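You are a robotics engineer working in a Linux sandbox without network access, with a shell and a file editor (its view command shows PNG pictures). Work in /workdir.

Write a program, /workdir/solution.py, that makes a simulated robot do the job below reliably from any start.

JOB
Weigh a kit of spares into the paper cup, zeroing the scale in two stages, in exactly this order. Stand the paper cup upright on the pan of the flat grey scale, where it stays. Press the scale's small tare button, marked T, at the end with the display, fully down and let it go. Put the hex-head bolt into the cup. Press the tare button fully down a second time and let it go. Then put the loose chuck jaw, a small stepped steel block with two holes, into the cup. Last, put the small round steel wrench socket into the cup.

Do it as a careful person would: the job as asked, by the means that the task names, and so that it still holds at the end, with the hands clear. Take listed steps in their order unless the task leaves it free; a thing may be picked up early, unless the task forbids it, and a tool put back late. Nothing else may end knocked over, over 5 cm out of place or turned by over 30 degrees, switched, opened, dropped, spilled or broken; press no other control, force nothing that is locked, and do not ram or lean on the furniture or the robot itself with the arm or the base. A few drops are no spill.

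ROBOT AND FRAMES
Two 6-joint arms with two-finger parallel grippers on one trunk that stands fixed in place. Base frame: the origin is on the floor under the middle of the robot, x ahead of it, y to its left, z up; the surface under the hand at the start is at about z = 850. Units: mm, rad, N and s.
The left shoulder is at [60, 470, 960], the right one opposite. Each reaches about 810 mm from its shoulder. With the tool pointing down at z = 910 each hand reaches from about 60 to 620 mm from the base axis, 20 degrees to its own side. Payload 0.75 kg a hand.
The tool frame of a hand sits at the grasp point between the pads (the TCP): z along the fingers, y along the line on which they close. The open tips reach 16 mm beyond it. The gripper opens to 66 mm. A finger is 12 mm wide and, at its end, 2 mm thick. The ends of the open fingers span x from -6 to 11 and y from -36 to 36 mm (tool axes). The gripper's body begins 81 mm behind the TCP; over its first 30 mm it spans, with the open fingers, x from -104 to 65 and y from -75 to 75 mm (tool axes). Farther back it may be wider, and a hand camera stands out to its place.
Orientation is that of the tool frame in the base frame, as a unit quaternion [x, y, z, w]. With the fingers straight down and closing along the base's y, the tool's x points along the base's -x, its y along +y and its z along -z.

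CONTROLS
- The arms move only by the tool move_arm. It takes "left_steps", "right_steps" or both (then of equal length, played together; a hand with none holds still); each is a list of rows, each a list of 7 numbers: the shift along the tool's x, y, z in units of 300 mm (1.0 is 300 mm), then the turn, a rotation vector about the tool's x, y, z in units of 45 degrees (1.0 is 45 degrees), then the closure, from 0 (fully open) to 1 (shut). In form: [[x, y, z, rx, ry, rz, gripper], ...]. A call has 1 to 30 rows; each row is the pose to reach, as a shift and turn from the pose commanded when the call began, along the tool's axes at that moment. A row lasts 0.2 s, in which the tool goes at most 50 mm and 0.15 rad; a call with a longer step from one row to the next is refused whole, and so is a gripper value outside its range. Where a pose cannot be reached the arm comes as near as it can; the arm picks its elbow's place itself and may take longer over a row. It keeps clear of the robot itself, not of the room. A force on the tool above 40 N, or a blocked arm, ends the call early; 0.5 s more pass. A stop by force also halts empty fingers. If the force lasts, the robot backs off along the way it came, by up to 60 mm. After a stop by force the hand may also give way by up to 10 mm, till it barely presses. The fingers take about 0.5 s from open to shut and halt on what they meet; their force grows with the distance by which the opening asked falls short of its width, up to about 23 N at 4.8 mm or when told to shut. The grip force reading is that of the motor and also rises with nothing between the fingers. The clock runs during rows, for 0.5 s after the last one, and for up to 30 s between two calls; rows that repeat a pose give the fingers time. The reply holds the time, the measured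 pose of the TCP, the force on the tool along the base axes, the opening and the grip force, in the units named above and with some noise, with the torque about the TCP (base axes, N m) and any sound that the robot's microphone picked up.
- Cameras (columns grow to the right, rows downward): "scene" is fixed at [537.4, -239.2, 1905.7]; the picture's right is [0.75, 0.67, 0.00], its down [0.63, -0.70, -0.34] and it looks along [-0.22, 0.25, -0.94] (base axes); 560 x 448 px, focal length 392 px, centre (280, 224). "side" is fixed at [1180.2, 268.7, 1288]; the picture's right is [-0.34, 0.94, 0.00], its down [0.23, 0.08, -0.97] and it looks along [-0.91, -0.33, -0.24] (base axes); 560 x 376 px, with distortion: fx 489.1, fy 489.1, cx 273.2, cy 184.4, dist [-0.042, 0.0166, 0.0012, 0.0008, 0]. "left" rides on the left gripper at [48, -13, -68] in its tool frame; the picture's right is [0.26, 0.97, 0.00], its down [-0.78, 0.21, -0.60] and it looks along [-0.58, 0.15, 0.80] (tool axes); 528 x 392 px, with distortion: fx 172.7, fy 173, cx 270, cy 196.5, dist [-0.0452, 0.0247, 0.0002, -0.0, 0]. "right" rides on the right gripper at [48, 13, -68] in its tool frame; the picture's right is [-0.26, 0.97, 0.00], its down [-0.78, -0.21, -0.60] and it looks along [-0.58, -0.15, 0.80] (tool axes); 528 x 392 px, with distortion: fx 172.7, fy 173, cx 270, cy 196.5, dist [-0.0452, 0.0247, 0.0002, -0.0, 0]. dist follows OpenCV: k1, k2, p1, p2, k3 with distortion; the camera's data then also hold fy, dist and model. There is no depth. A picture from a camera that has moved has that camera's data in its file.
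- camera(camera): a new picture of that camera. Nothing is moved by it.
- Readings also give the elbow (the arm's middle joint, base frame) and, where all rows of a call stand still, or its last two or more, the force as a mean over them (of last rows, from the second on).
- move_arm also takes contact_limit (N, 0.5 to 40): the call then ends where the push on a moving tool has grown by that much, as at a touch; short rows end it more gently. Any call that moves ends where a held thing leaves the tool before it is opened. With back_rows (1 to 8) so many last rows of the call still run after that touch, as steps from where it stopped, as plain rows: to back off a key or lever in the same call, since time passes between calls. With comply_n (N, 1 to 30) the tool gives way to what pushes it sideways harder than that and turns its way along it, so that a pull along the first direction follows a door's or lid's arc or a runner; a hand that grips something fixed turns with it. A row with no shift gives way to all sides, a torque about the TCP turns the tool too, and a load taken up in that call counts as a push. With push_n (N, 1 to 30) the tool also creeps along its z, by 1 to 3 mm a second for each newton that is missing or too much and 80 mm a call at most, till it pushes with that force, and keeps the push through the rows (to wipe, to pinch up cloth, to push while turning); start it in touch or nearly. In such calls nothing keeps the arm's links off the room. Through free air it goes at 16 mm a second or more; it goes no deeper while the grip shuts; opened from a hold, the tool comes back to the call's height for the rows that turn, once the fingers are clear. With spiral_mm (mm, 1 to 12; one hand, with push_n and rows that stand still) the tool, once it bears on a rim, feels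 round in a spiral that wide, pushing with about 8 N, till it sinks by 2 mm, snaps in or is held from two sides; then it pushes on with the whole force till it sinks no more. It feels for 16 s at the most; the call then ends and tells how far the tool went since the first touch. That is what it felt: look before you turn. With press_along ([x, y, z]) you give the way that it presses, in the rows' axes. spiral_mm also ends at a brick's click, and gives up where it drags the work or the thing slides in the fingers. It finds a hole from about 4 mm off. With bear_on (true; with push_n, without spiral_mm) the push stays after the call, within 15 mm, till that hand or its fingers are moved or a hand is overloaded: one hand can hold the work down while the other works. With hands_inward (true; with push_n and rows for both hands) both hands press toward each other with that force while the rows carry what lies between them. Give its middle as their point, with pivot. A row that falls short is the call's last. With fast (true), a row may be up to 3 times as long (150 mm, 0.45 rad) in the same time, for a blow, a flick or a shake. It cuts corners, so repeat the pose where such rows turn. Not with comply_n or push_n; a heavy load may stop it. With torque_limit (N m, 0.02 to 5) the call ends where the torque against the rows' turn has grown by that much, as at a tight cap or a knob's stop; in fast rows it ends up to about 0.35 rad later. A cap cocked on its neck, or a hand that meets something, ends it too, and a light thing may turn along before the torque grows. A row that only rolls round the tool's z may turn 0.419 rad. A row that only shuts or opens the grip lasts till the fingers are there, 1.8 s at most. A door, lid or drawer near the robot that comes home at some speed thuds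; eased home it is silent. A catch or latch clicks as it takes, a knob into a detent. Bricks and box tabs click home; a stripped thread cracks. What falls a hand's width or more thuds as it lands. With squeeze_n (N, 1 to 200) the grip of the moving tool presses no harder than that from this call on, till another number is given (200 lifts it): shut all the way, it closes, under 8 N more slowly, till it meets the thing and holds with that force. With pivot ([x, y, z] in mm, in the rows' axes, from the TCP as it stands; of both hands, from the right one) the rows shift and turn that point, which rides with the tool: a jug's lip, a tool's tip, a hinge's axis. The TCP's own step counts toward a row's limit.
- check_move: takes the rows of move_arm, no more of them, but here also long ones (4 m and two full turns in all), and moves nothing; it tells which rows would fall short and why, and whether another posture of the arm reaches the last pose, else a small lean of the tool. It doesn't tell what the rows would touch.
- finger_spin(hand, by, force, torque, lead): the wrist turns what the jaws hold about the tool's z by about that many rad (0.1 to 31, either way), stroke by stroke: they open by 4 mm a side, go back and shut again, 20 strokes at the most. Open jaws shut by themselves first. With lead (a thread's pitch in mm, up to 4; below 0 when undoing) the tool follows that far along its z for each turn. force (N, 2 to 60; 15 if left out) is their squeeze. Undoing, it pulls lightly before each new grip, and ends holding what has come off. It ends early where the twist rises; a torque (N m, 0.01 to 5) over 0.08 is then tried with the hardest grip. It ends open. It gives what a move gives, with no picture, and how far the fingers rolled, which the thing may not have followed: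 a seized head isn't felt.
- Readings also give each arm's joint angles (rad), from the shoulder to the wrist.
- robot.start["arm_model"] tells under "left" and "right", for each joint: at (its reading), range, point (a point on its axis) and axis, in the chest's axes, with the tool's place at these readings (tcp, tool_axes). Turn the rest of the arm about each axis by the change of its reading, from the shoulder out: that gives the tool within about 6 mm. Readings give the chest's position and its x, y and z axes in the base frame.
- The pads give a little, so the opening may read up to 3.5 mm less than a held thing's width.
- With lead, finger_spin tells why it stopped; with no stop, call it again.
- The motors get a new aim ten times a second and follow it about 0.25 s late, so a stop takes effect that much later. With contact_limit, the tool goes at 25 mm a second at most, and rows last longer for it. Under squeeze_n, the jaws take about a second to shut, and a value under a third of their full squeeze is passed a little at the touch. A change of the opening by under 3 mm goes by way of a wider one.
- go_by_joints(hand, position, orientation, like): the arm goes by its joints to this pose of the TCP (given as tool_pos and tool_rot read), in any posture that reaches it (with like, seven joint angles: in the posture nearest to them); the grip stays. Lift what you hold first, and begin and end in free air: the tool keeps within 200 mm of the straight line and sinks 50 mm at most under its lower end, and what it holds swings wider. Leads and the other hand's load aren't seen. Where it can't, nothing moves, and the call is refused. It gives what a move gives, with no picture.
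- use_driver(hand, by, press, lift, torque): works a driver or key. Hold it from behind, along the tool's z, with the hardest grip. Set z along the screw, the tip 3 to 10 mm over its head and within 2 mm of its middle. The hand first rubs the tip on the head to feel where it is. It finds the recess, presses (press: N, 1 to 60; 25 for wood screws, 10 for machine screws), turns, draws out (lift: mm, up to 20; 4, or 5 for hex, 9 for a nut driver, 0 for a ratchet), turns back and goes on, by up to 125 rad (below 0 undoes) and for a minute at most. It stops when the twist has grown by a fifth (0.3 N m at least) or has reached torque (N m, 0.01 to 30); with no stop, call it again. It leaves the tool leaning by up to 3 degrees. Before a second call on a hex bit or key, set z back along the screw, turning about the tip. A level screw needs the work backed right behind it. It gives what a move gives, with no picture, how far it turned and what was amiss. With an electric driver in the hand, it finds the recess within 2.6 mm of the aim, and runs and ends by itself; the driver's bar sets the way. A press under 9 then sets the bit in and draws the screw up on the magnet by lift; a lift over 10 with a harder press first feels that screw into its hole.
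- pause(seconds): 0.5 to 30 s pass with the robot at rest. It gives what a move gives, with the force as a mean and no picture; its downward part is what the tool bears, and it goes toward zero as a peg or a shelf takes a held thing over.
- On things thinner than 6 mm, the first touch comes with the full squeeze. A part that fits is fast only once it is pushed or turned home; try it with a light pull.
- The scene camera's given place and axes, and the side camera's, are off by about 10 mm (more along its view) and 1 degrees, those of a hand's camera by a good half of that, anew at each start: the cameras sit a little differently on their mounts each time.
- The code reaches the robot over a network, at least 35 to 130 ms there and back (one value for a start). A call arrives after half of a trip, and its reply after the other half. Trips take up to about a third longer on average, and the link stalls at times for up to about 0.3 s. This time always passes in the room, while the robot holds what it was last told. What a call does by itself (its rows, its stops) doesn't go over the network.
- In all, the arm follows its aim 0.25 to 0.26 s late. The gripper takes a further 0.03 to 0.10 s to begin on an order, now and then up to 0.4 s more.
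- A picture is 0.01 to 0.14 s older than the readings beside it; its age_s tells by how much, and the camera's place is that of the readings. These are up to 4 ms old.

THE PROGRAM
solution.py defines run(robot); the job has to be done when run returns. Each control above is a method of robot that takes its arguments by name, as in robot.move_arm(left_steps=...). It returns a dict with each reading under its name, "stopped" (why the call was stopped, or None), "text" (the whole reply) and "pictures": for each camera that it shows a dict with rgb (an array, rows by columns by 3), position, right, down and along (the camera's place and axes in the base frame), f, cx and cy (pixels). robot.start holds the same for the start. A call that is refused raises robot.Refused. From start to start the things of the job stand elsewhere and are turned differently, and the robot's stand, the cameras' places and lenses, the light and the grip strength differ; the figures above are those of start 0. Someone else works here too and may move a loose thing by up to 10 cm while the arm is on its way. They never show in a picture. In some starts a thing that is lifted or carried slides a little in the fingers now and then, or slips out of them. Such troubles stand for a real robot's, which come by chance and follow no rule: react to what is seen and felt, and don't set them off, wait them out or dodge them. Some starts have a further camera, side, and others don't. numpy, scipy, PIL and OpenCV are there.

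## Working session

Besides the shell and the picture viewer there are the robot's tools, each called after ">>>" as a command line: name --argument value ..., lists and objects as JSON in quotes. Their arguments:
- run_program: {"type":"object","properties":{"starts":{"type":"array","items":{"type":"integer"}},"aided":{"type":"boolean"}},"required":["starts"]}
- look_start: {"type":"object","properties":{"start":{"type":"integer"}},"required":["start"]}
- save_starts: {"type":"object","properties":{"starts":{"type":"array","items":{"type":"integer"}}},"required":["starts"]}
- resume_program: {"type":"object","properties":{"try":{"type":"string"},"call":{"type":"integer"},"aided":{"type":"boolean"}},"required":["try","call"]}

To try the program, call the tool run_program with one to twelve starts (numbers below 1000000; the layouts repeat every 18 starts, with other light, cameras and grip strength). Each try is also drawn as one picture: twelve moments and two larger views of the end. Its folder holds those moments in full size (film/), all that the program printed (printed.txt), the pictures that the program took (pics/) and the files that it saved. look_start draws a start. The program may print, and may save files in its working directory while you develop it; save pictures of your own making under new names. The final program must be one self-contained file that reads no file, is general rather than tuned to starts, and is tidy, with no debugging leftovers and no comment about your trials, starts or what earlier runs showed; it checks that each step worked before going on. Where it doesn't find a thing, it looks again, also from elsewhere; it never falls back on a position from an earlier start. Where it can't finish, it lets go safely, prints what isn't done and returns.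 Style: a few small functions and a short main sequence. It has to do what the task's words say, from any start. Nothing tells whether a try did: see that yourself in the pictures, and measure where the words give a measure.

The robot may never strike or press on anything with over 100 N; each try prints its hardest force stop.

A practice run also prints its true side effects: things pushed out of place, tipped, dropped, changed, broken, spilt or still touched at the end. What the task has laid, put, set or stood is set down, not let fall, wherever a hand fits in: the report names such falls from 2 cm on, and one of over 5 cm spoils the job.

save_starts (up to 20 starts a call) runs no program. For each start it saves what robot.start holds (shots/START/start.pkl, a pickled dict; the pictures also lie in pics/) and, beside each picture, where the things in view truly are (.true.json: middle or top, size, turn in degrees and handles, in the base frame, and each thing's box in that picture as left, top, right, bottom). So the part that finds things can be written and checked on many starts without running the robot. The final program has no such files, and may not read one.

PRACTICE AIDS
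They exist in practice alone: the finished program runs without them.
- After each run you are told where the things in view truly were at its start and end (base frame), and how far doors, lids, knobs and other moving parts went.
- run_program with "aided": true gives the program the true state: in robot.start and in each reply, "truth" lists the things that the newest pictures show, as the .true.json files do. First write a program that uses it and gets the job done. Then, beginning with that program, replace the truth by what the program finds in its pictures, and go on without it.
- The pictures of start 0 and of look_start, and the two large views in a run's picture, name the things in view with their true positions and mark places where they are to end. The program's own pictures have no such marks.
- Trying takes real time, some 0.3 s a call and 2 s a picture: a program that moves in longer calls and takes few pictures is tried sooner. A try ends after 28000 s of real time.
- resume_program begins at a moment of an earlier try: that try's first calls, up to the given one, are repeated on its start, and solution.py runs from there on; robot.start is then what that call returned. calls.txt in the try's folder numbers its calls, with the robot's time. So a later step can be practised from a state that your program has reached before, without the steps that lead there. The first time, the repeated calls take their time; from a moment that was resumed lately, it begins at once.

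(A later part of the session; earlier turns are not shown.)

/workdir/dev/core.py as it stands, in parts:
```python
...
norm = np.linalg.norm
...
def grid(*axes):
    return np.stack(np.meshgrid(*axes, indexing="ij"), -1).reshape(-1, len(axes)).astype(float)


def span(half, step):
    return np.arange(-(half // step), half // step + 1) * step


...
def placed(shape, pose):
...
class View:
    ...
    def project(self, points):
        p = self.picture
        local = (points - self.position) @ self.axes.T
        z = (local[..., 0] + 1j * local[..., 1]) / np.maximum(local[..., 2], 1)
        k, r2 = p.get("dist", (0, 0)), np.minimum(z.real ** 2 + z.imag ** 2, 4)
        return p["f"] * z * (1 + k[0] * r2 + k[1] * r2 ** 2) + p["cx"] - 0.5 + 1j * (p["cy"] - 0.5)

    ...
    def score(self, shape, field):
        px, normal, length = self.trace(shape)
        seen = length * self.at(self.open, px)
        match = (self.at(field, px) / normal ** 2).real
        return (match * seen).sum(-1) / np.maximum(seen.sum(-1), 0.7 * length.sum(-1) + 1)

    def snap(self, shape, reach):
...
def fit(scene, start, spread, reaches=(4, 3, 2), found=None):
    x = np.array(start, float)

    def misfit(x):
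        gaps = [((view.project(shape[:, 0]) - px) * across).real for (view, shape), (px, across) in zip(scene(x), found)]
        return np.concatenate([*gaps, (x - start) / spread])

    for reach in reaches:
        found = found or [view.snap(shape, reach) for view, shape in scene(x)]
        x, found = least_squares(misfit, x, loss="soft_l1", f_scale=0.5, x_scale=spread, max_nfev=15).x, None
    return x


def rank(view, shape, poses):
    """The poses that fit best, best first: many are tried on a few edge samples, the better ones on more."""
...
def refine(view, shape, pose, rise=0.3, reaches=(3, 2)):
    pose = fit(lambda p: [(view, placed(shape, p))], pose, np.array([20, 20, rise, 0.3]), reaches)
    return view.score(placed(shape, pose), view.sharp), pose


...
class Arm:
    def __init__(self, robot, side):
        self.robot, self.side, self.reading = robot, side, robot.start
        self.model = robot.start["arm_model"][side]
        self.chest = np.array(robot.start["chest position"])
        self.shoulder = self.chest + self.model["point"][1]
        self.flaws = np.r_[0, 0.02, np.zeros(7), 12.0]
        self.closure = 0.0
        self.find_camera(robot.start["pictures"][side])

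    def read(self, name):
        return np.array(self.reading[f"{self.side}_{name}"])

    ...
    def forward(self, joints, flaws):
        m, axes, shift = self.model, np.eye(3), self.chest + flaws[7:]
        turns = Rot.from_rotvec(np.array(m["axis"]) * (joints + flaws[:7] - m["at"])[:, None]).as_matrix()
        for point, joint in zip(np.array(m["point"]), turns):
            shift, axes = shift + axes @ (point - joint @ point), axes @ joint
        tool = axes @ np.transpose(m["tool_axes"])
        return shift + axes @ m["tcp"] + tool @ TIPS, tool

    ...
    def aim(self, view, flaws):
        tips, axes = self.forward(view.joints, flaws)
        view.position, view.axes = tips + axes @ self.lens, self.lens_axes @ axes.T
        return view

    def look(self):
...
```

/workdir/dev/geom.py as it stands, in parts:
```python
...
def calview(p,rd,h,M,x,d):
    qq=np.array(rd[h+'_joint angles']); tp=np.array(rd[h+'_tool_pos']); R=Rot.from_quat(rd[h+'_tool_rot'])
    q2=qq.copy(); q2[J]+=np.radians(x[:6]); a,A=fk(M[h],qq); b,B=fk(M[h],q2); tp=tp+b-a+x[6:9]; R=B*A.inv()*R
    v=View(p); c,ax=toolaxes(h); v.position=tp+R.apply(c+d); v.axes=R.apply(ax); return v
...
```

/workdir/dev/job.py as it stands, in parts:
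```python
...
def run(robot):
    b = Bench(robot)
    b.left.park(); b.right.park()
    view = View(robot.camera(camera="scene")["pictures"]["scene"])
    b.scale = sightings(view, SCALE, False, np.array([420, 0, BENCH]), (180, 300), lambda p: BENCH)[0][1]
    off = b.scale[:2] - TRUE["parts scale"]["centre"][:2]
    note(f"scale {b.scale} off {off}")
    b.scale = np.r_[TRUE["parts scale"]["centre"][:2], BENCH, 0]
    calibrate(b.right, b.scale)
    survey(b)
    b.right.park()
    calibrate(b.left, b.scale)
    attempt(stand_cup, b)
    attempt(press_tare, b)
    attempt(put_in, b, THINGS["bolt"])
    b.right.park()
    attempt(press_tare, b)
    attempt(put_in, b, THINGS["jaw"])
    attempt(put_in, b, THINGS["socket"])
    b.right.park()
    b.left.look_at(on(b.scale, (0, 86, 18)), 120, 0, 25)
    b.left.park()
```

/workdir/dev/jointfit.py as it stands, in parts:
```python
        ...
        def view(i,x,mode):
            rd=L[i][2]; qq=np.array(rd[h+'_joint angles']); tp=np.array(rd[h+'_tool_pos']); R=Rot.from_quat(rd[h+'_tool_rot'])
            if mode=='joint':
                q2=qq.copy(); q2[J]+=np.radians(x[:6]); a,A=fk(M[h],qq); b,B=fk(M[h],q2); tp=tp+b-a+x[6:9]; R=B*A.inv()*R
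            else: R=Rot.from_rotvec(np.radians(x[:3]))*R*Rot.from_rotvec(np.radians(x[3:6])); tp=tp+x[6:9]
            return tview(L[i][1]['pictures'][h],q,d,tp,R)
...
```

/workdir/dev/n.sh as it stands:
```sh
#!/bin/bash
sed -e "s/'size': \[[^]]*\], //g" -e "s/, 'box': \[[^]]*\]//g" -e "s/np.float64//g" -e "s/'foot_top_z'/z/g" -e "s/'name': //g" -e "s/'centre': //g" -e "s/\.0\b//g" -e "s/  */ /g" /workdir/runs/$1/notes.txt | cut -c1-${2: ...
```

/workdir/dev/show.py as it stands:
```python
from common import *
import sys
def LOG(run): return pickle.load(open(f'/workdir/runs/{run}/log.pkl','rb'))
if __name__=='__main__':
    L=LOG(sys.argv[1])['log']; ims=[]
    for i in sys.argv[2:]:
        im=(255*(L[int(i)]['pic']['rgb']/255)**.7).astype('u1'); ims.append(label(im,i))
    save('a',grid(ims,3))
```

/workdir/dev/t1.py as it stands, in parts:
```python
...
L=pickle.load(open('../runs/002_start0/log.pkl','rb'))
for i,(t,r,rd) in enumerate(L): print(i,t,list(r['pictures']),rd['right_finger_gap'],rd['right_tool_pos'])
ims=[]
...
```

View /workdir/runs/008_start19/film.png

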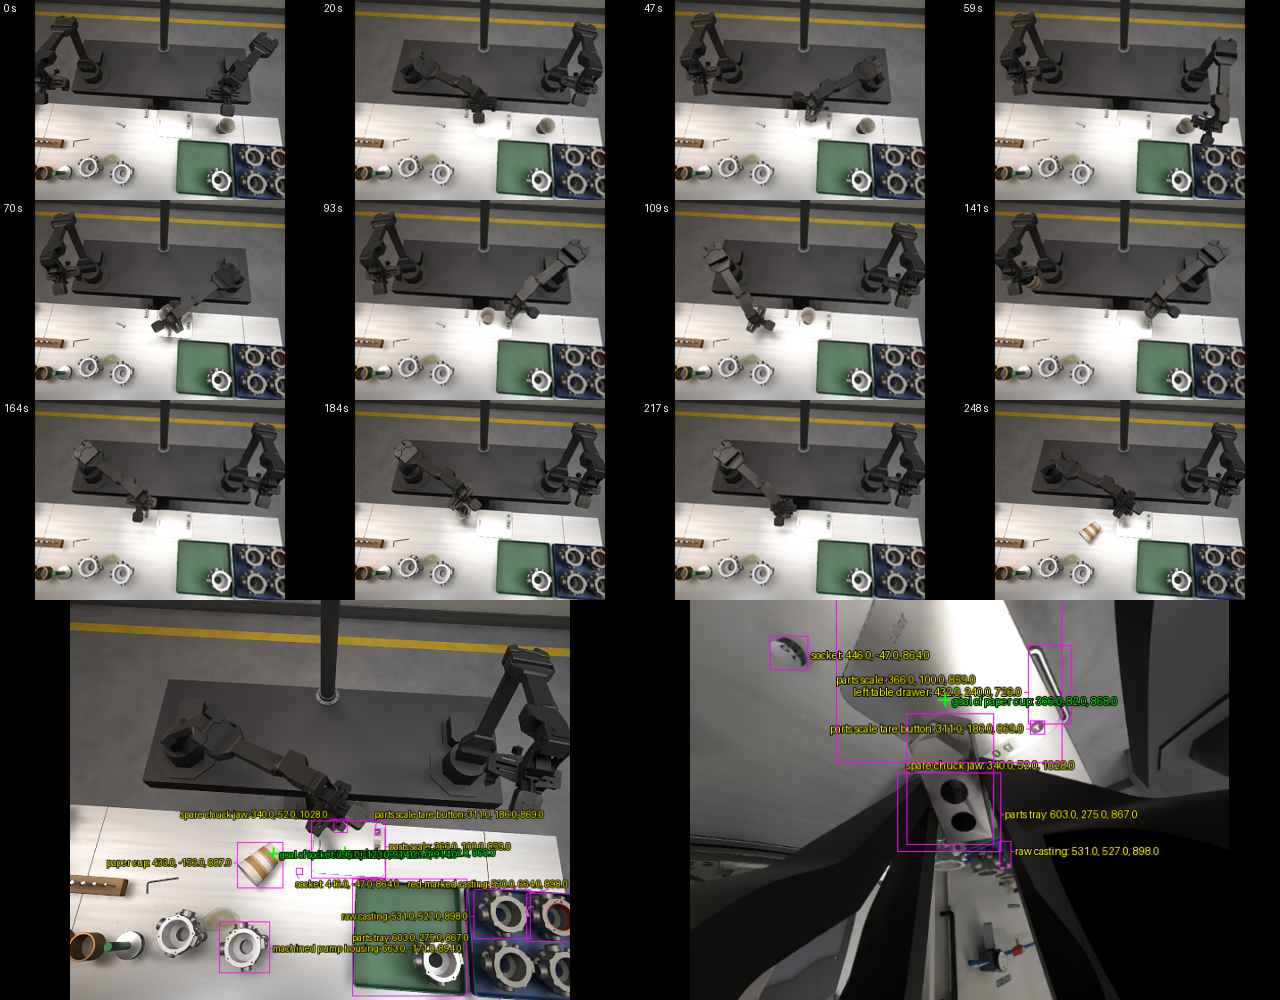

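```bash
cd /workdir; dev/n.sh 008_start19 130| head -48 | grep -v "^ look"; echo; dev/n.sh 008_start20 200 | grep -v "^ look\|None \['stops so far" | grep -v "^ [lr] to" | cut -c1-220; dev/n.sh 008_start20 160 | grep -B6 -A3 "stopped in" 
```

```text
 l to [ 260. 423. 1150.] err [3.9 2.4 2.9] [-0.6 0.4 0.3] F [ 9.8 -2.9 8.5] gap 66.1 t 1.8 #1
 r to [ 260. -423. 1150.] err [ 3.1 1.5 -0.4] [-0.5 0.4 -0.4] F [9.7 1.3 9.9] gap 66.1 t 2.8 #2
scale [353.39 93.46 849.97 -0. ] off [-12.61 -6.54]
 r to [ 322. 18. 1111.] err [-6.4 -0.4 -9.2] [-1.5 -1.3 0.2] F [-10.9 -22. -14.2] gap 66.1 t 12.2 #4
cal right 0.80 [-6.63 12.62 1.69 -0.02]
 r to [ 337. 45. 1048.] err [-4. 0.5 0.8] [ 0. -0.1 0.6] F [-0.7 0.6 4.4] gap 66.1 t 15.3 #6
cal right 0.75 [ 2.64 -0.7 -0.25 0. ]
 r to [ 338. 48. 1049.] err [ 2.1 3.5 -8.6] [-0.6 0.4 0.1] F [ -7.2 -12.5 -6.4] gap 66.1 t 19.9 #8
cal right 0.76 [-4.24 0.9 1.84 -0. ]
 r to [ 301. -21. 1065.] err [ 3.8 -1.6 -6.3] [-1. 0.6 -0.5] F [ 8.3 16.5 4.7] gap 66.1 t 22.9 #10
cal right 0.76 [-0.13 -3.9 0.53 -0.01]
 r to [ 344. 59. 1011.] err [-6.4 -0.5 14.9] [ 2. -1.2 0. ] F [-11.9 -21.4 -8.9] gap 66.1 t 24.4 #12
cal right 0.68 [ 0.14 -2.65 -2.34 -0. ]
flaws [ 2.4 0.4 -0. -0.5 -1.5 2.4 0.7] [25.1 -5.7 6.6] lens [ 36.9 13.2 -74.5] [(0.81), (0.66), (0.69), (0.79), (0.66)]
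 r to [ 359. -330. 1050.] err [14.3 3.9 -0.4] [0.4 3. 0.7] F [14.5 6.3 2.9] gap 66.1 t 27.7 #14
 r to [ 513. -259. 1050.] err [-6.4 0.4 4.2] [ 0.3 -0.7 -0.2] F [-19.3 -10.3 -9.6] gap 66.1 t 29.4 #16
 r to [ 460. -470. 1050.] err [ 6.8 4.9 -9. ] [0.9 2.5 0.3] F [18.6 0.7 4.7] gap 66.1 t 31.5 #18
 r to [ 290. -142. 1050.] err [ -2.5 -12.5 3.6] [-1.7 -4.5 -0.7] F [ -7.4 -12.7 -8.3] gap 66.1 t 34.4 #20
 r to [ 260. -423. 1150.] err [ 8.3 3.4 -7.1] [0.5 3.2 0.3] F [ 3. 1.1 -7.2] gap 66.1 t 36.9 #22
 l to [ 357. 110. 1128.] err [-6.3 0.9 -5.2] [ 0.9 -0.7 0.3] F [-13.9 18.7 -16.1] gap 66.1 t 39.5 #23
cal left 0.85 [-7.15 10.04 -0.68 0.02]
 l to [ 366. 100. 1058.] err [-1.4 -4. 3.4] [-0.3 -0.2 -1. ] F [ 3.3 -5.2 8.9] gap 66.1 t 42.2 #25
cal left 0.82 [-2.47 0.58 0.81 0. ]
 l to [ 366. 100. 1058.] err [ 3. -1.2 -11.6] [0.9 1.1 1.3] F [ 7.7 -10.1 7.9] gap 66.1 t 46.9 #27
cal left 0.88 [4.43 2.89 0.62 0. ]
 l to [ 278. 206. 1065.] err [ 19.4 -37. 92.3] [ 2.5 -3. 0.7] F [ 7.1 -7.5 7.4] gap 66.1 t 50.1 #29
cal left 0.16 [15.86 -3.26 33.29 0.07]
 l to [ 366. 100. 1018.] err [ 1.7 20.1 -66.9] [-3.4 1.5 -1.3] F [-11.6 11.2 -4.3] gap 66.1 t 52.1 #31
cal left 0.79 [ 27.4 -18.7 14.19 0.02]
flaws [-1.7 1.8 -0. -1.7 -0.6 -1.1 -3.5] [-19.6 -8.5 7.2] lens [ 40.5 -9.1 -89.8] [(0.84), (0.72), (0.84), (0.82)]
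 l to [ 377. 388. 1110.] err [ 0.2 4.2 -11.8] [0.5 2. 0.3] F [-1.8 0.8 -8.8] gap 66.1 t 54.8 #34

scale [ 443.3 -139.32 849.9 -0.01] off [-6.7 -0.32]
cal right 0.82 [ 11.2 -22.39 -1.13 0.03]
cal right 0.85 [ 0.91 0.17 5.11 -0.01]
cal right 0.86 [-3.7 2.28 -2.62 0.01]
cal right 0.74 [ 5.27 2.6 10.94 -0.02]
cal right 0.86 [-0.61 -0.41 -1.03 0. ]
flaws [-1.1 0.8 -0. -0.7 4.4 -0.7 2.1] [-1.9 -6.9 5.3] lens [ 40.5 13.2 -80.4] [(0.79), (0.79), (0.82), (0.83), (0.86)]
cal left 0.78 [ 7.18 12.84 -13.85 -0.01]
cal left 0.78 [-0.17 -2.09 0.28 0.01]
cal left 0.80 [ 3.37 0.93 -0.41 0.01]
cal left 0.78 [ 0.02 -0.28 1.05 -0. ]
cal left 0.76 [-0.14 1.15 -0.82 0.01]
flaws [-0.3 1.4 -0. 0.4 2.2 -1.9 0.1] [-0.4 3.2 24.4] lens [ 56.5 -8.8 -88.1] [(0.82), (0.74), (0.76), (0.8), (0.78)]
spot paper cup true [378. 148. 850. 0.23] tilt 0 0.29/0.59 [ 6.4 -2.6 0.1 -0.2] 0.23/0.53 [12. -3.2 0. -0.2] 0.16/0.45 [ 6.8 3.4 -0. -0.2]
cup lean 43 goal [ 426. -133. 868.]
spot paper cup true [378. 148. 850. 0.23] tilt 0 -0.12/0.27 [ 24.2 -17.4 0. -0.2] -0.13/0.37 [ 14.2 -10.6 0.2 -0.2] -0.22/0.22 [15.9 -5.9 0.1 -0.2]
MISSED
gap 6.4
held {'paper cup', [432, -145, 942], 'yaw': 13, 'tilt': 17, z: [875, 1009]}
 !! stopped in row 1 (left hand): the force on the tool passed its limit at 40 N (the readings are from after the stop); the commanded pose is now the measured one ['stops so far: 1, the hardest at 40
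spot paper cup true [ 445. -165. 868. 0.42] tilt 0 0.49/0.77 [ 3.5 -3.9 0. -0.4] 0.47/0.74 [ 0.4 0.6 0. -0.3] 0.34/0.66 [-1.8 -4.1 0. -0.4]
RETRY stand_cup
spot paper cup true [ 445. -165. 868. 0.42] tilt 0 0.47/0.77 [ 2.6 -6.2 0.1 -0.4] 0.47/0.75 [ 1.6 -2.5 0.1 -0.3] 0.30/0.66 [ 4.5 -11.7 -0. -0.4]
cup lean 57 goal [ 426. -133. 868.]
 !! None ['left hand out of reach, approached as far as the arm can: row 4 (row 4: the arm is stretched; short by 10 mm and 0.035 rad)', 'stops so far: 1, the hardest at 40 N']
 !! None ['left hand out of reach, approached as far as the arm can: row 2 (row 2: the arm is stretched; short by 30 mm and 0.07 rad)', 'stops so far: 1, the hardest at 40 N']
spot paper cup true [ 445. -165. 868. 0.42] tilt 0 0.04/0.24 [ 16. -25.3 0. -0.4] -0.10/0.02 [ 10.3 -11.4 0. -0.5] -0.13/-0.00 [13.5 -9.7 -0. -0.4]
MISSED
gap 5.5
held {'paper cup', [427, -132, 940], 'yaw': 21, 'tilt': 3, z: [881, 999]}
spot paper cup true [ 431. -134. 868. 0.4] tilt 0 0.56/0.81 [ 3.6 -5.6 0.1 -0.4] 0.48/0.77 [ 8.2 -7.7 -0. -0.3] 0.45/0.72 [ 0.9 -0.3 -0. -0.6]
plan lean 24 side -0 twist 3 cup 17 scale 9 stretch 553
button 0.77 [0.55 1.59 1.57]
 !! None ['heard: click', 'stops so far: 1, the hardest at 40 N']
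spot bolt true [ 447. -325. 850. -2.72] tilt 0 0.52/0.61 [ 1.2 -0.6 0. 6.3] 0.27/0.44 [-6.4 -5.1 -0. 3.1] 0.23/0.40 [ 8. 1.3 -0. 6.3]
plan lean 0 side -0 twist 2 cup 61 scale 50 stretch 448
spot bolt true [ 447. -325. 850. -2.72] tilt 0 0.55/0.68 [ 1.5 -2.2 0.1 6.3] 0.24/0.41 [-6. -5.3 -0. 3.2] 0.19/0.32 [-14.8 -9.3 -0. 3.1]
plan lean 0 side -0 twist 4 cup 62 scale 52 stretch 448
gap 8.4
gripped {'bolt', [447, -325, 859], 'yaw': -156, 'tilt': 0, z: [850, 868]}
spot paper cup true [ 431. -134. 868. 0.4] tilt 0 0.47/0.87 [-0.3 -2.6 0.3 -0.4] 0.04/0.35 [-8.7 5.6 0. -0.3] -0.05/0.41 [-7.5 -4.8 0.1 -0.4]
held {'bolt', [431, -140, 1036], 'yaw': -139, 'tilt': 1, z: [1027, 1045]} tips [ 434.72 -139.53 1028.42]
deep {'bolt', [427, -137, 929], 'yaw': -140, 'tilt': 4, z: [919, 939]} {'paper cup', [431, -134, 924], 'yaw': 23, 'tilt': 0, z: [868, 980]}
let go {'bolt', [432, -133, 893], 'yaw': -143, 'tilt': 3, z: [883, 903]} {'paper cup', [432, -133, 924], 'yaw': 23, 'tilt': 0, z: [868, 980]}
plan lean 24 side -0 twist 3 cup 17 scale 9 stretch 553
button 0.73 [0.51 1.43 0.93]
 !! None ['heard: click', 'stops so far: 1, the hardest at 40 N']
spot spare chuck jaw true [ 323. -260. 850. -1.82] tilt 0 0.64/0.77 [ 0.7 -0.3 0. 6.3] 0.33/0.54 [ -2.9 -14.2 0. 3.1] 0.03/0.26 [ -33.6 -113.2 -0. 6.5]
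plan lean 0 side -0 twist 36 cup 17 scale 11 stretch 380
spot spare chuck jaw true [ 323. -260. 850. -1.82] tilt 0 0.48/0.65 [ 1.9 -1.9 1. 6.3] 0.29/0.51 [ -2.1 -15.5 0.2 3.1] 0.22/0.44 [-0.8 -2. -0. 6.4]
plan lean 0 side -0 twist 37 cup 17 scale 12 stretch 381
gap 20.3
gripped {'spare chuck jaw', [324, -260, 868], 'yaw': -104, 'tilt': 0, z: [850, 886]}
spot paper cup true [ 432. -133. 868. 0.4] tilt 0 0.42/0.81 [-0.2 -1.2 0.1 -0.4] -0.03/0.40 [-8.2 3.2 0. -0.4] -0.05/0.15 [ 10.1 -21.8 0. -0.4]
held {'spare chuck jaw', [434, -140, 1028], 'yaw': -138, 'tilt': 2, z: [1009, 1047]} tips [ 435.58 -139.58 1024.97]
deep {'spare chuck jaw', [429, -134, 940], 'yaw': -138, 'tilt': 3, z: [921, 960]} {'paper cup', [432, -133, 924], 'yaw': 23, 'tilt': 0, z: [868, 980]}
let go {'spare chuck jaw', [426, -133, 915], 'yaw': -131, 'tilt': 13, z: [893, 938]} {'paper cup', [432, -132, 924], 'yaw': 27, 'tilt': 0, z: [868, 980]}
spot socket true [ 371. -335. 850. -2.29] tilt 0 0.82/0.93 [ 1.2 -0.4 -0. 2.3] -0.02/0.35 [11.1 94.2 18. 2.3] -0.09/0.31 [ 6.3 101.2 18. 2.3]
plan lean 0 side 0 twist 7 cup 70 scale 56 stretch 380
spot socket true [ 371. -335. 850. -2.29] tilt 0 0.69/0.90 [ 1.6 -2. -0. 2.3] 0.57/0.82 [ 0.5 -0.2 0. 2.2] 0.56/0.83 [-1. -2.6 -0. 2.3]
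plan lean 0 side 0 twist 6 cup 73 scale 57 stretch 380
gap 24.6
gripped {'socket', [371, -336, 864], 'yaw': -131, 'tilt': 0, z: [850, 878]}
spot paper cup true [ 432. -132. 868. 0.47] tilt 0 0.46/0.86 [-0.5 -1.7 0.5 -0.5] -0.05/0.25 [ -9.3 -19.1 0. -0.5] -0.10/0.31 [-8.8 -4.5 0. -0.5]
held {'socket', [435, -139, 1033], 'yaw': -137, 'tilt': 1, z: [1019, 1048]} tips [ 435.4 -139.87 1029.54]
deep {'socket', [431, -132, 947], 'yaw': -137, 'tilt': 1, z: [933, 962]} {'paper cup', [432, -131, 924], 'yaw': 27, 'tilt': 0, z: [868, 980]}
let go {'socket', [420, -144, 931], 'yaw': -49, 'tilt': 90, z: [914, 947]} {'paper cup', [432, -132, 924], 'yaw': 27, 'tilt': 0, z: [868, 980]}
real 483 cpu 24
gap 6.4
 l to [ 466. -120. 984.] err [-3. -4.4 9.5] [-0.5 -0.3 -1.8] F [-15.4 21.2 -3.6] gap 4.1 t 72.8 #46
 l to [ 466. -120. 984.] err [ 0.8 -2.8 -6.6] [ 0.1 0. -0.3] F [ 14. -17.5 5.2] gap 4.1 t 73.6 #47
 l to [ 466. -120. 984.] err [ -0.1 -0.9 -11.1] [ 0.6 0.5 -0.1] F [ 19.7 -26.5 2.2] gap 4.1 t 74.5 #48
 look 18 scene
held {'paper cup', [432, -145, 942], 'yaw': 13, 'tilt': 17, z: [875, 1009]}
 !! stopped in row 1 (left hand): the force on the tool passed its limit at 40 N (the readings are from after the stop); the commanded pose is now the measured 
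 l to [ 466. -120. 973.] err [ 0.7 1.2 -6.7] [0.5 0.3 0.6] F [ 6.5 -8.9 2.7] gap 3.2 t 75.8 #50
 !! None ['stops so far: 1, the hardest at 40 N']
 l to [ 466. -120. 963.] err [ 0.1 -0.6 -1.6] [-0. 0.3 0.3] F [ 12.7 -17.5 6.2] gap 3.2 t 76.6 #51
```

```bash
cd /workdir/dev; cat > t5.py <<'E'
from show import *
D=LOG('008_start19'); L=D['log']
for i in range(10,16):
    e=L[i]; print(i,e['cam'],e.get('joints'),e['pic']['position'],e.get('position'),e['pic']['age_s'],np.degrees(e['flaws'][:7]) if 'flaws' in e else '', e['flaws'][7:] if 'flaws' in e else '')
E
python3 t5.py; sed -n 25,34p ../runs/008_start19/calls.txt; ./n.sh 008_start20 60 | grep -n -A1 "^ look" | grep -B1 "spot\|button" | grep -o "look [0-9]*\|spot [a-z]*\|button" | tr '\n' ' '; python3 show.py 008_start20 6 7 8 9 16 17 19 25 26 27 28 29
```

```text
10 left [ 0.9   0.42  0.    0.72 -0.02  1.94  0.01] [ 307.4  141.1 1200.4] [ 314.06  138.75 1209.96] 0.141 [0.   1.15 0.   0.   0.   0.   0.  ] [ 0.  0. 12.]
11 left [ 0.89  0.47  0.    0.84 -0.02  1.83  1.06] [ 317.5   77.7 1143.5] [ 325.58   81.45 1151.09] 0.118 [-0.27  0.95 -0.   -0.31  1.06 -1.32 -1.08] [3.27 4.48 8.15]
12 left [ 0.93  0.5   0.    0.84 -0.04  1.84 -0.97] [ 356.8  135.4 1133.2] [ 375.35  138.61 1136.77] 0.116 [-0.65  0.34 -0.   -2.41  2.84  0.89 -0.74] [14.69  8.   -8.17]
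13 left [ 0.91 -0.49  0.    2.09 -0.05  0.93  0.04] [ 205.6  268.5 1108.9] [ 233.45  225.67 1206.51] 0.128 [ -5.54  19.1   -0.   -24.82   1.2    5.66  -6.36] [-62.44   9.28  48.97]
14 left [ 0.84  0.28  0.    1.57  0.04  1.27 -0.06] [ 303.2  173.1 1017.4] [ 337.95  151.58 1040.03] 0.113 [ -5.54  19.1   -0.   -24.82   1.2    5.66  -6.36] [-62.44   9.28  48.97]
15 scene None [ 609.1   25.9 1926.1] None 0.133  
25 42.2 s move_arm
26 42.2 s camera
27 46.9 s move_arm
28 47.0 s camera
29 50.1 s move_arm
30 50.2 s camera
31 52.1 s move_arm
32 52.2 s camera
33 52.4 s camera
34 54.8 s move_arm
look 16 spot paper look 17 spot paper look 19 spot paper look 21 spot paper look 22 spot paper look 24 spot paper look 26 button look 29 spot bolt look 30 spot bolt look 32 spot paper look 37 button look 40 spot spare look 41 spot spare look 43 spot paper look 48 spot socket look 49 spot socket look 51 spot paper 
```

View /workdir/view/a.png

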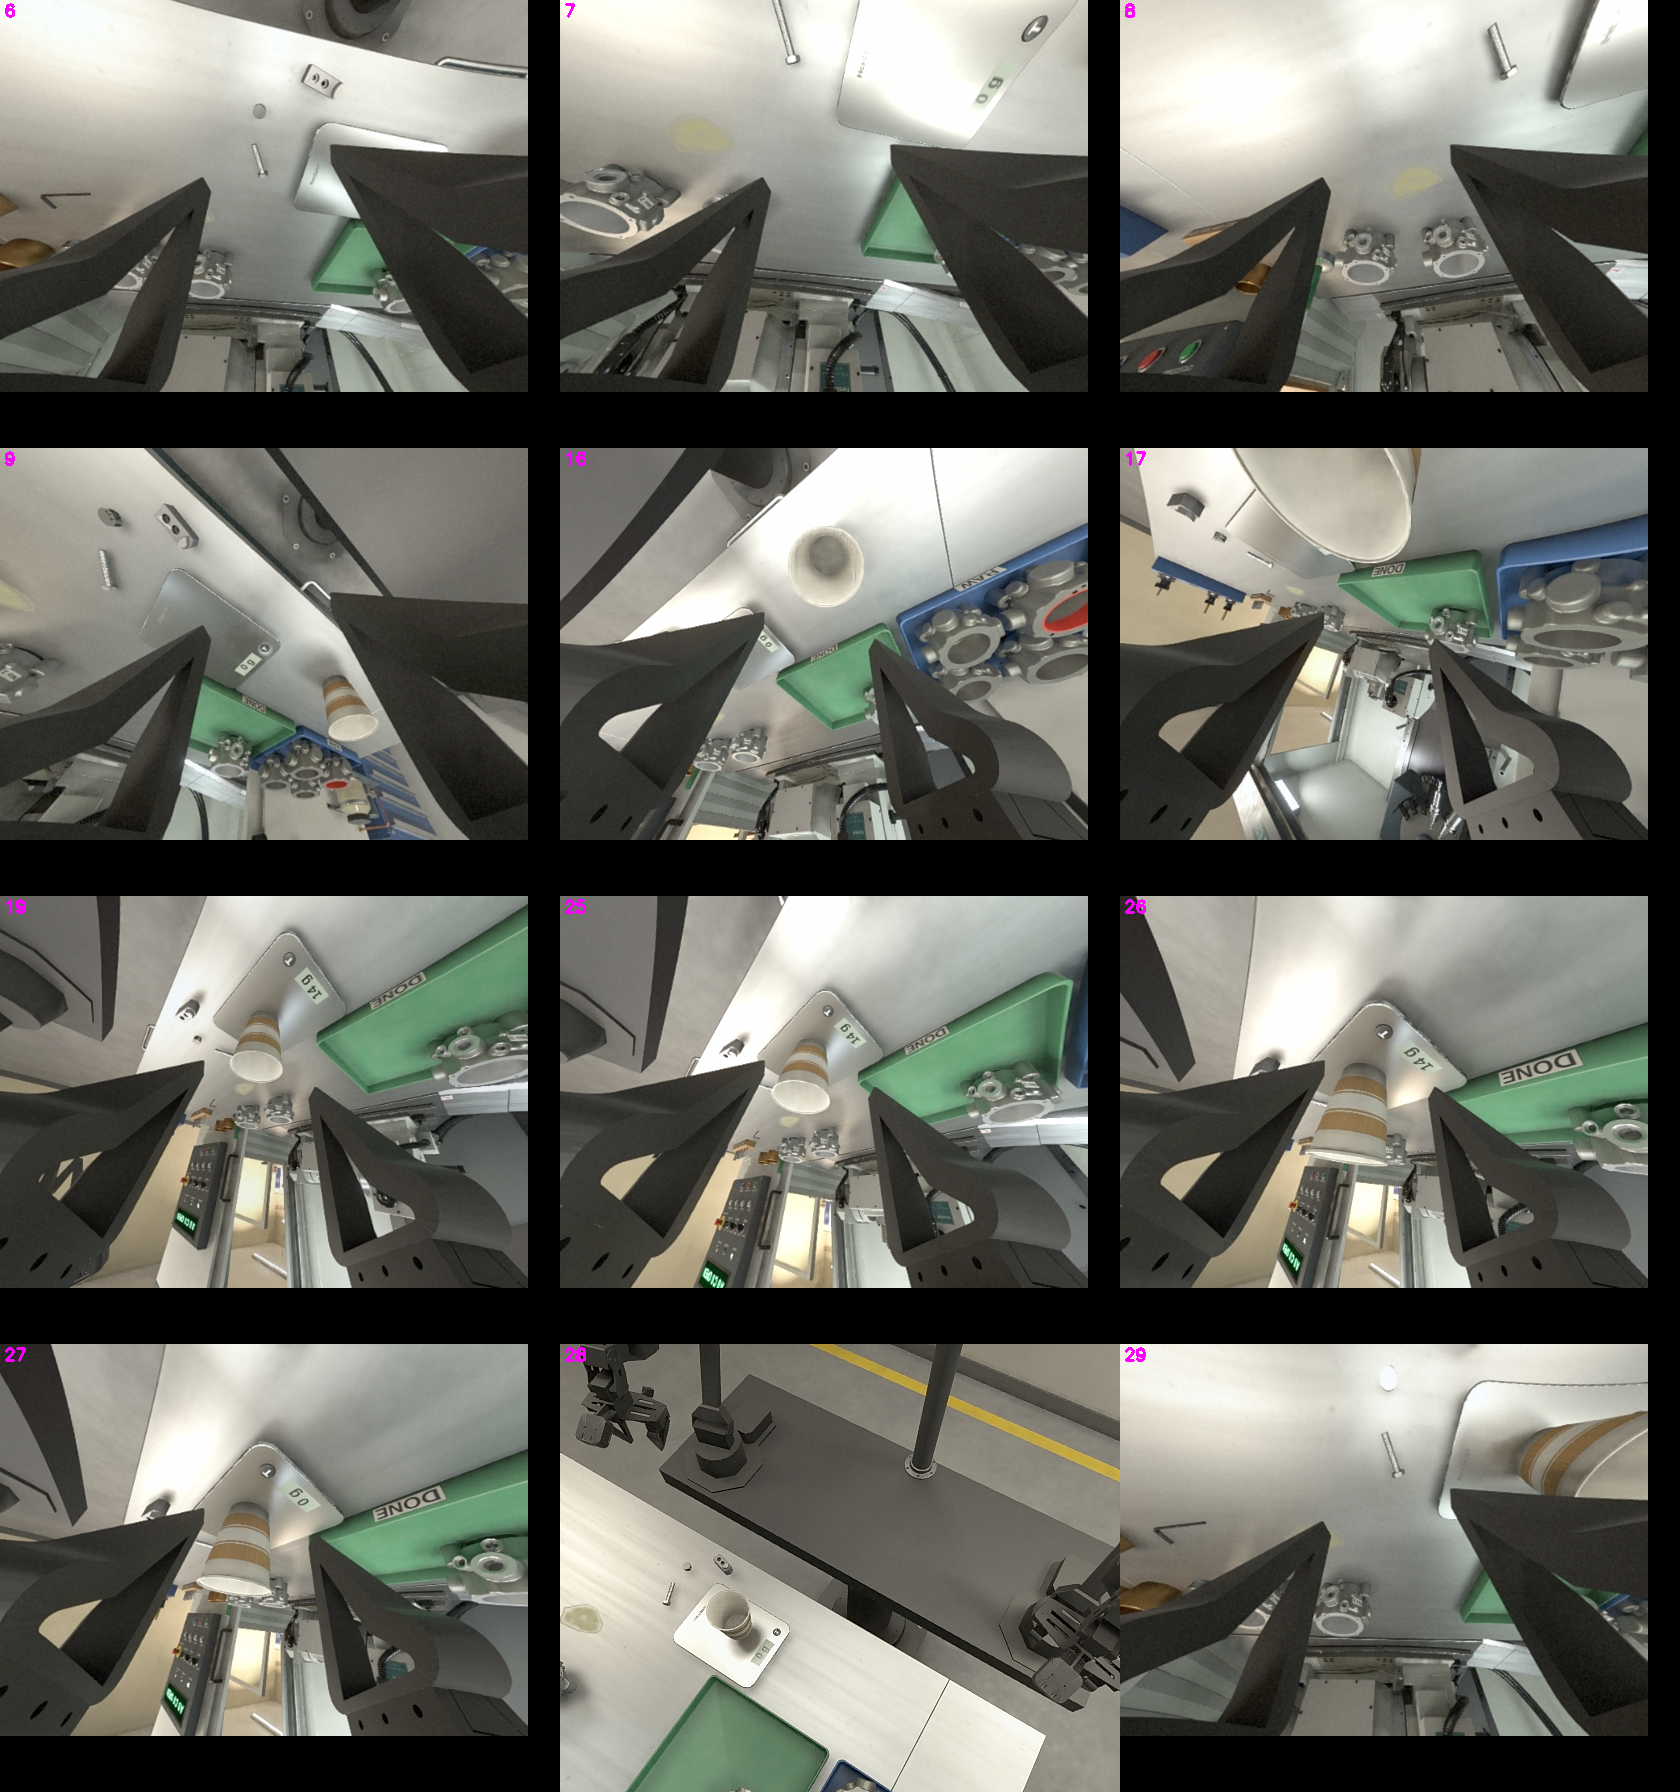

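```bash
cd /workdir/dev; python3 - <<'E'
s=open('core.py').read()
s=s.replace('''        gaps = [((view.project(shape[:, 0]) - px) * across).real for (view, shape), (px, across) in zip(scene(x), found)]
        return np.concatenate([*gaps, (x - start) / spread])
''','''        gaps = np.concatenate([((view.project(shape[:, 0]) - px) * across).real for (view, shape), (px, across) in zip(scene(x), found)])
        return np.r_[gaps / (1 + 2 * gaps ** 2) ** 0.25, (x - start) / spread]
''').replace('loss="soft_l1", f_scale=0.5, ','')
s=s.replace("self.flaws = np.r_[0, 0.02, np.zeros(7), 12.0]","self.flaws = np.r_[0, 0.02, np.zeros(7), 12.0, 0, 0, 0]")
s=s.replace("flaws[7:]","flaws[7:10]")
s=s.replace('''        view.position, view.axes = tips + axes @ self.lens''','''        axes = axes @ Rot.from_rotvec(flaws[10:]).as_matrix()
        view.position, view.axes = tips + axes @ self.lens''')
open('core.py','w').write(s)
E
cat > t6.py <<'E'
from show import *
import core as C, sys
class Rb: pass
def mkarm(D,side):
    rb=Rb(); rb.start=D['start']; return C.Arm(rb,side)
def mkview(a,e):
    a.reading={a.side+'_joint angles':e['joints'],a.side+'_finger_gap':e['gap']}; a.robot.camera=lambda camera:{'pictures':{a.side:e['pic']}}; return a.look()
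if __name__=='__main__':
  for run in ('005_start0','005_start2','007_start6','008_start19','008_start20'):
    D=LOG(run); L=D['log']; T0=L[0]['truth']; sc=np.r_[T0['parts scale']['centre'][:2],850,0]; shape=C.placed(C.SCALE,sc)
    for side in ('left','right'):
        E=[e for e in L if e['cam']==side]
        if not E: continue
        a=mkarm(D,side); f0=a.flaws.copy(); V=[mkview(a,e) for e in E]; found=[]; W=[]
        for v in V[:5]:
            poses = sc + C.grid(C.span(60, 4), C.span(60, 4), C.span(15, 15), C.span(0.18, 0.03))
            s,p=C.refine(v,C.SCALE,C.rank(v,C.SCALE,poses)[0],20,(4,3,2))
            if s>.3: W.append(v); found.append(v.snap(C.placed(C.SCALE,p),3))
        for k,tilt in ((1,1e-5),(.2,1e-5),(.2,.012),(.1,.012)):
            spread=k*np.r_[0.03,0.02,0.02,0.02,0.06,0.03,0.06,12,12,10,tilt,tilt,tilt]
            f=C.fit(lambda f:[(a.aim(v,f),shape) for v in W],f0,spread,found=found)
            out=f'{run} {side[0]} k{k} {np.degrees(f[[0,1,3,4,5,6]]).round(1)} {f[7:10].round()} {np.degrees(f[10:]).round(1)} sc {np.mean([a.aim(v,f).score(shape,v.sharp) for v in W]):.2f} |'
            for e,v in list(zip(E,V))[5:]:
                a.aim(v,f); tips,_=a.forward(e['joints'],f)
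                for n,sh in (('paper cup',C.CUP),('bolt',C.BOLT),('spare chuck jaw',C.JAW),('socket',C.SOCKET)):
                    t=e['truth'].get(n)
                    if not t or t['tilt'] or t['foot_top_z'][0]!=850: continue
                    p0=np.r_[t['centre'][:2],850,np.radians(t['yaw'])]; d=np.linalg.norm(tips[:2]-p0[:2]); h=tips[2]-t['foot_top_z'][1]
                    if d<(55 if n=='paper cup' else 20) and 5<h<70 and e['gap']>30:
                        p=C.rank(v,sh,p0+C.grid(C.span(14,1.5),C.span(14,1.5),C.span(6,3),0))[0]; s,p=C.refine(v,sh,p,5)
                        if s>.4: out+=f' {n[-3:]} {(p-p0)[:3].round(1)}'
            print(out,flush=True)
E
python3 t6.py
```

```text
005_start0 l k1 [ 2.4  1.7 -0.2 -3.5 -2.  -1.1] [ 5.  3. 17.] [ 0. -0.  0.] sc 0.61 | cup [ 7.3 -2.7  8.5]
005_start0 l k0.2 [ 1.3  1.2 -0.4 -3.  -1.4 -2.1] [-0. -4. 12.] [ 0. -0.  0.] sc 0.60 | cup [ 3.7 -3.4  8.1]
005_start0 l k0.2 [ 1.2  1.1 -0.3 -3.1 -1.2 -2.2] [-1. -4. 12.] [ 0.4 -0.6  0.1] sc 0.67 | cup [ 2.4 -3.9  7.8]
005_start0 l k0.1 [ 0.6  1.1 -0.4 -2.  -1.  -2. ] [ 2. -4. 12.] [ 0.2 -0.3  0.1] sc 0.62 | cup [ 5.7 -6.   7.2]
005_start0 r k1 [ 1.6  2.1 -0.3 -2.9 -2.3  1.7] [-3. -4. 17.] [-0. -0.  0.] sc 0.68 | ket [ 2.2 -1.2 -0.7]
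005_start0 r k0.2 [ 0.8  1.3 -0.5 -2.2 -1.5  0.7] [-4.  2. 11.] [ 0. -0.  0.] sc 0.68 | ket [ 1.8  0.4 -1.7]
005_start0 r k0.2 [ 0.7  1.3 -0.4 -2.  -1.3  0.5] [-3.  3. 11.] [ 0.  -0.5  0. ] sc 0.69 | ket [ 1.4  0.7 -2.1]
005_start0 r k0.1 [ 0.4  1.2 -0.4 -1.4 -1.   0.2] [-0.  4. 11.] [ 0.1 -0.3  0. ] sc 0.66 | ket [ 3.3  1.4 -1.9]
005_start2 l k1 [-0.5  0.6 -0.7  2.3 -0.4 -0.6] [-2. -1.  7.] [ 0. -0.  0.] sc 0.84 | cup [-1.7 -2.   7.5]
005_start2 l k0.2 [-0.2  0.8 -0.4  2.1 -0.6 -0.1] [ 1.  0. 12.] [ 0. -0.  0.] sc 0.85 | cup [-0.1 -3.1  7.8]
005_start2 l k0.2 [-0.1  0.7 -0.3  1.9 -0.3 -0.1] [ 2. -1. 12.] [ 0.3 -0.3  0. ] sc 0.84 | cup [-1.3 -5.7  7.7]
005_start2 l k0.1 [ 0.   0.8 -0.3  1.6 -0.4  0. ] [ 1. -1. 13.] [ 0.2 -0.2  0. ] sc 0.84 | cup [-2.7 -4.8  7.9]
005_start2 r k1 [-1.5  0.6 -1.   4.3 -0.2  2.3] [-4. -3.  3.] [-0. -0. -0.] sc 0.70 | ket [ 3.5 -0.1 -2.1]
005_start2 r k0.2 [-0.8  1.1 -0.5  3.7 -0.6  2.7] [-2. -3. 10.] [-0. -0.  0.] sc 0.69 | ket [ 2.9 -0.1 -0.7]
005_start2 r k0.2 [-0.8  1.1 -0.5  3.5 -0.3  2.8] [-2. -2. 10.] [-0.2 -0.5  0.1] sc 0.70 | ket [ 2.1  0.3 -0.6]
005_start2 r k0.1 [-0.4  1.1 -0.3  2.7 -0.4  2.6] [-2. -0. 12.] [-0.1 -0.3  0.1] sc 0.69 | ket [ 1.4  1.5 -0.1]
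007_start6 l k1 [ 0.1  1.4  0.2  1.9 -4.2  2.8] [-3.  6. 21.] [ 0. -0.  0.] sc 0.66 |
007_start6 l k0.2 [-0.1  0.8 -0.4  2.  -2.5  2.5] [-2. -0. 13.] [ 0. -0. -0.] sc 0.65 |
007_start6 l k0.2 [-0.2  0.6 -0.3  1.9 -2.1  2.4] [-1. -2. 12.] [ 0.5 -0.6 -0.1] sc 0.70 |
007_start6 l k0.1 [-0.1  0.7 -0.5  1.9 -1.5  2. ] [ 1. -4. 14.] [ 0.3 -0.3 -0.1] sc 0.66 |
008_start19 l k1 [ 0.6  0.9 -0.7 -1.1 -1.  -1.3] [-4. -3.  5.] [ 0. -0.  0.] sc 0.79 | cup [-0.  -1.7  6.2]
008_start19 l k0.2 [ 0.6  1.2 -0.5 -1.  -1.  -1.1] [-2. -4. 10.] [ 0. -0.  0.] sc 0.79 | cup [ 0.8 -3.7  7.3]
008_start19 l k0.2 [ 0.6  1.1 -0.3 -1.  -0.9 -1.2] [-2. -5.  9.] [ 0.1 -0.4  0.1] sc 0.80 | cup [-0.  -3.9  6.9]
008_start19 l k0.1 [ 0.5  1.2 -0.3 -0.7 -0.9 -1.1] [-0. -4. 11.] [ 0.  -0.2  0. ] sc 0.80 | cup [ 1.4 -4.9  8. ]
008_start19 r k1 [ 1.8  0.5 -0.3 -1.6  2.2  0.2] [18. -3.  8.] [-0. -0. -0.] sc 0.72 | olt [6.5 1.6 3.2] cup [ 1.5 -0.6  6.7] jaw [1.6 2.  1.8] jaw [0.7 2.9 2.2]
008_start19 r k0.2 [ 0.2  1.1  0.  -1.5  0.9 -1.2] [ 1. -1. 13.] [-0. -0. -0.] sc 0.71 | olt [-2.3 -3.   2.8] cup [-3.2 -0.7  4.9] jaw [-3.7  0.   1.7] jaw [-3.9  0.8  2.2]
008_start19 r k0.2 [ 0.2  1.   0.2 -1.5  1.2 -1.1] [ 2.  1. 13.] [-0.1 -0.5 -0. ] sc 0.75 | olt [-3.5 -2.7  3.1] cup [-3.5 -0.7  5.2] jaw [-3.5 -0.3  1.1] jaw [-3.9  0.1  1.9]
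008_start19 r k0.1 [ 0.1  1.1  0.1 -1.3  0.7 -1.2] [ 0. -2. 13.] [-0.1 -0.2 -0. ] sc 0.72 | olt [-2.9 -4.2  2. ] cup [-3.4 -1.2  3.8] jaw [-3.6 -1.1  0.3] jaw [-3.9 -0.5  1.4]
008_start20 l k1 [-0.6  1.2  0.3  2.2 -1.7 -0.2] [-3.  1. 21.] [ 0. -0.  0.] sc 0.78 | cup [ 2.1 -1.6  7.3]
008_start20 l k0.2 [-0.2  0.8 -0.3  1.9 -0.8  0.2] [-0.  1. 14.] [ 0. -0.  0.] sc 0.78 | cup [ 2.4 -3.8  6.1]
008_start20 l k0.2 [-0.2  0.7 -0.2  1.8 -0.7  0.1] [ 0.  1. 14.] [ 0.1 -0.4 -0. ] sc 0.79 | cup [ 1.4 -3.7  5.3]
008_start20 l k0.1 [-0.1  0.8 -0.3  1.6 -0.6  0.3] [ 0.  0. 14.] [ 0.1 -0.2 -0. ] sc 0.79 | cup [ 0.6 -4.5  5.6]
008_start20 r k1 [-1.2  0.8 -0.6  4.4 -0.7  2. ] [-3. -6.  6.] [-0. -0. -0.] sc 0.82 | olt [ 0.2 -1.9  2.2] jaw [ 0.8 -2.1  5.6] ket [ 2.5 -1.3 -4.5]
008_start20 r k0.2 [-0.8  1.1 -0.4  3.7 -0.8  2.2] [-2. -4. 10.] [-0. -0.  0.] sc 0.80 | olt [-0.9 -0.9  3.6] jaw [ 0.3 -1.6  7.1] ket [-0.8 -1.2  4.1]
008_start20 r k0.2 [-0.7  1.1 -0.2  3.4 -0.7  2.2] [-2. -3. 10.] [-0.3 -0.5  0.1] sc 0.83 | olt [-1.9 -0.9  3.3] jaw [-0.4 -1.8  6.3] ket [ 0.6 -0.6 -3.7]
008_start20 r k0.1 [-0.3  1.1 -0.2  2.8 -0.5  2.1] [-1. -0. 11.] [-0.2 -0.3  0.1] sc 0.80 | olt [-2.   1.2  3.9] jaw [-0.1 -0.3  8. ] ket [-0.6  0.5  1.4]
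```

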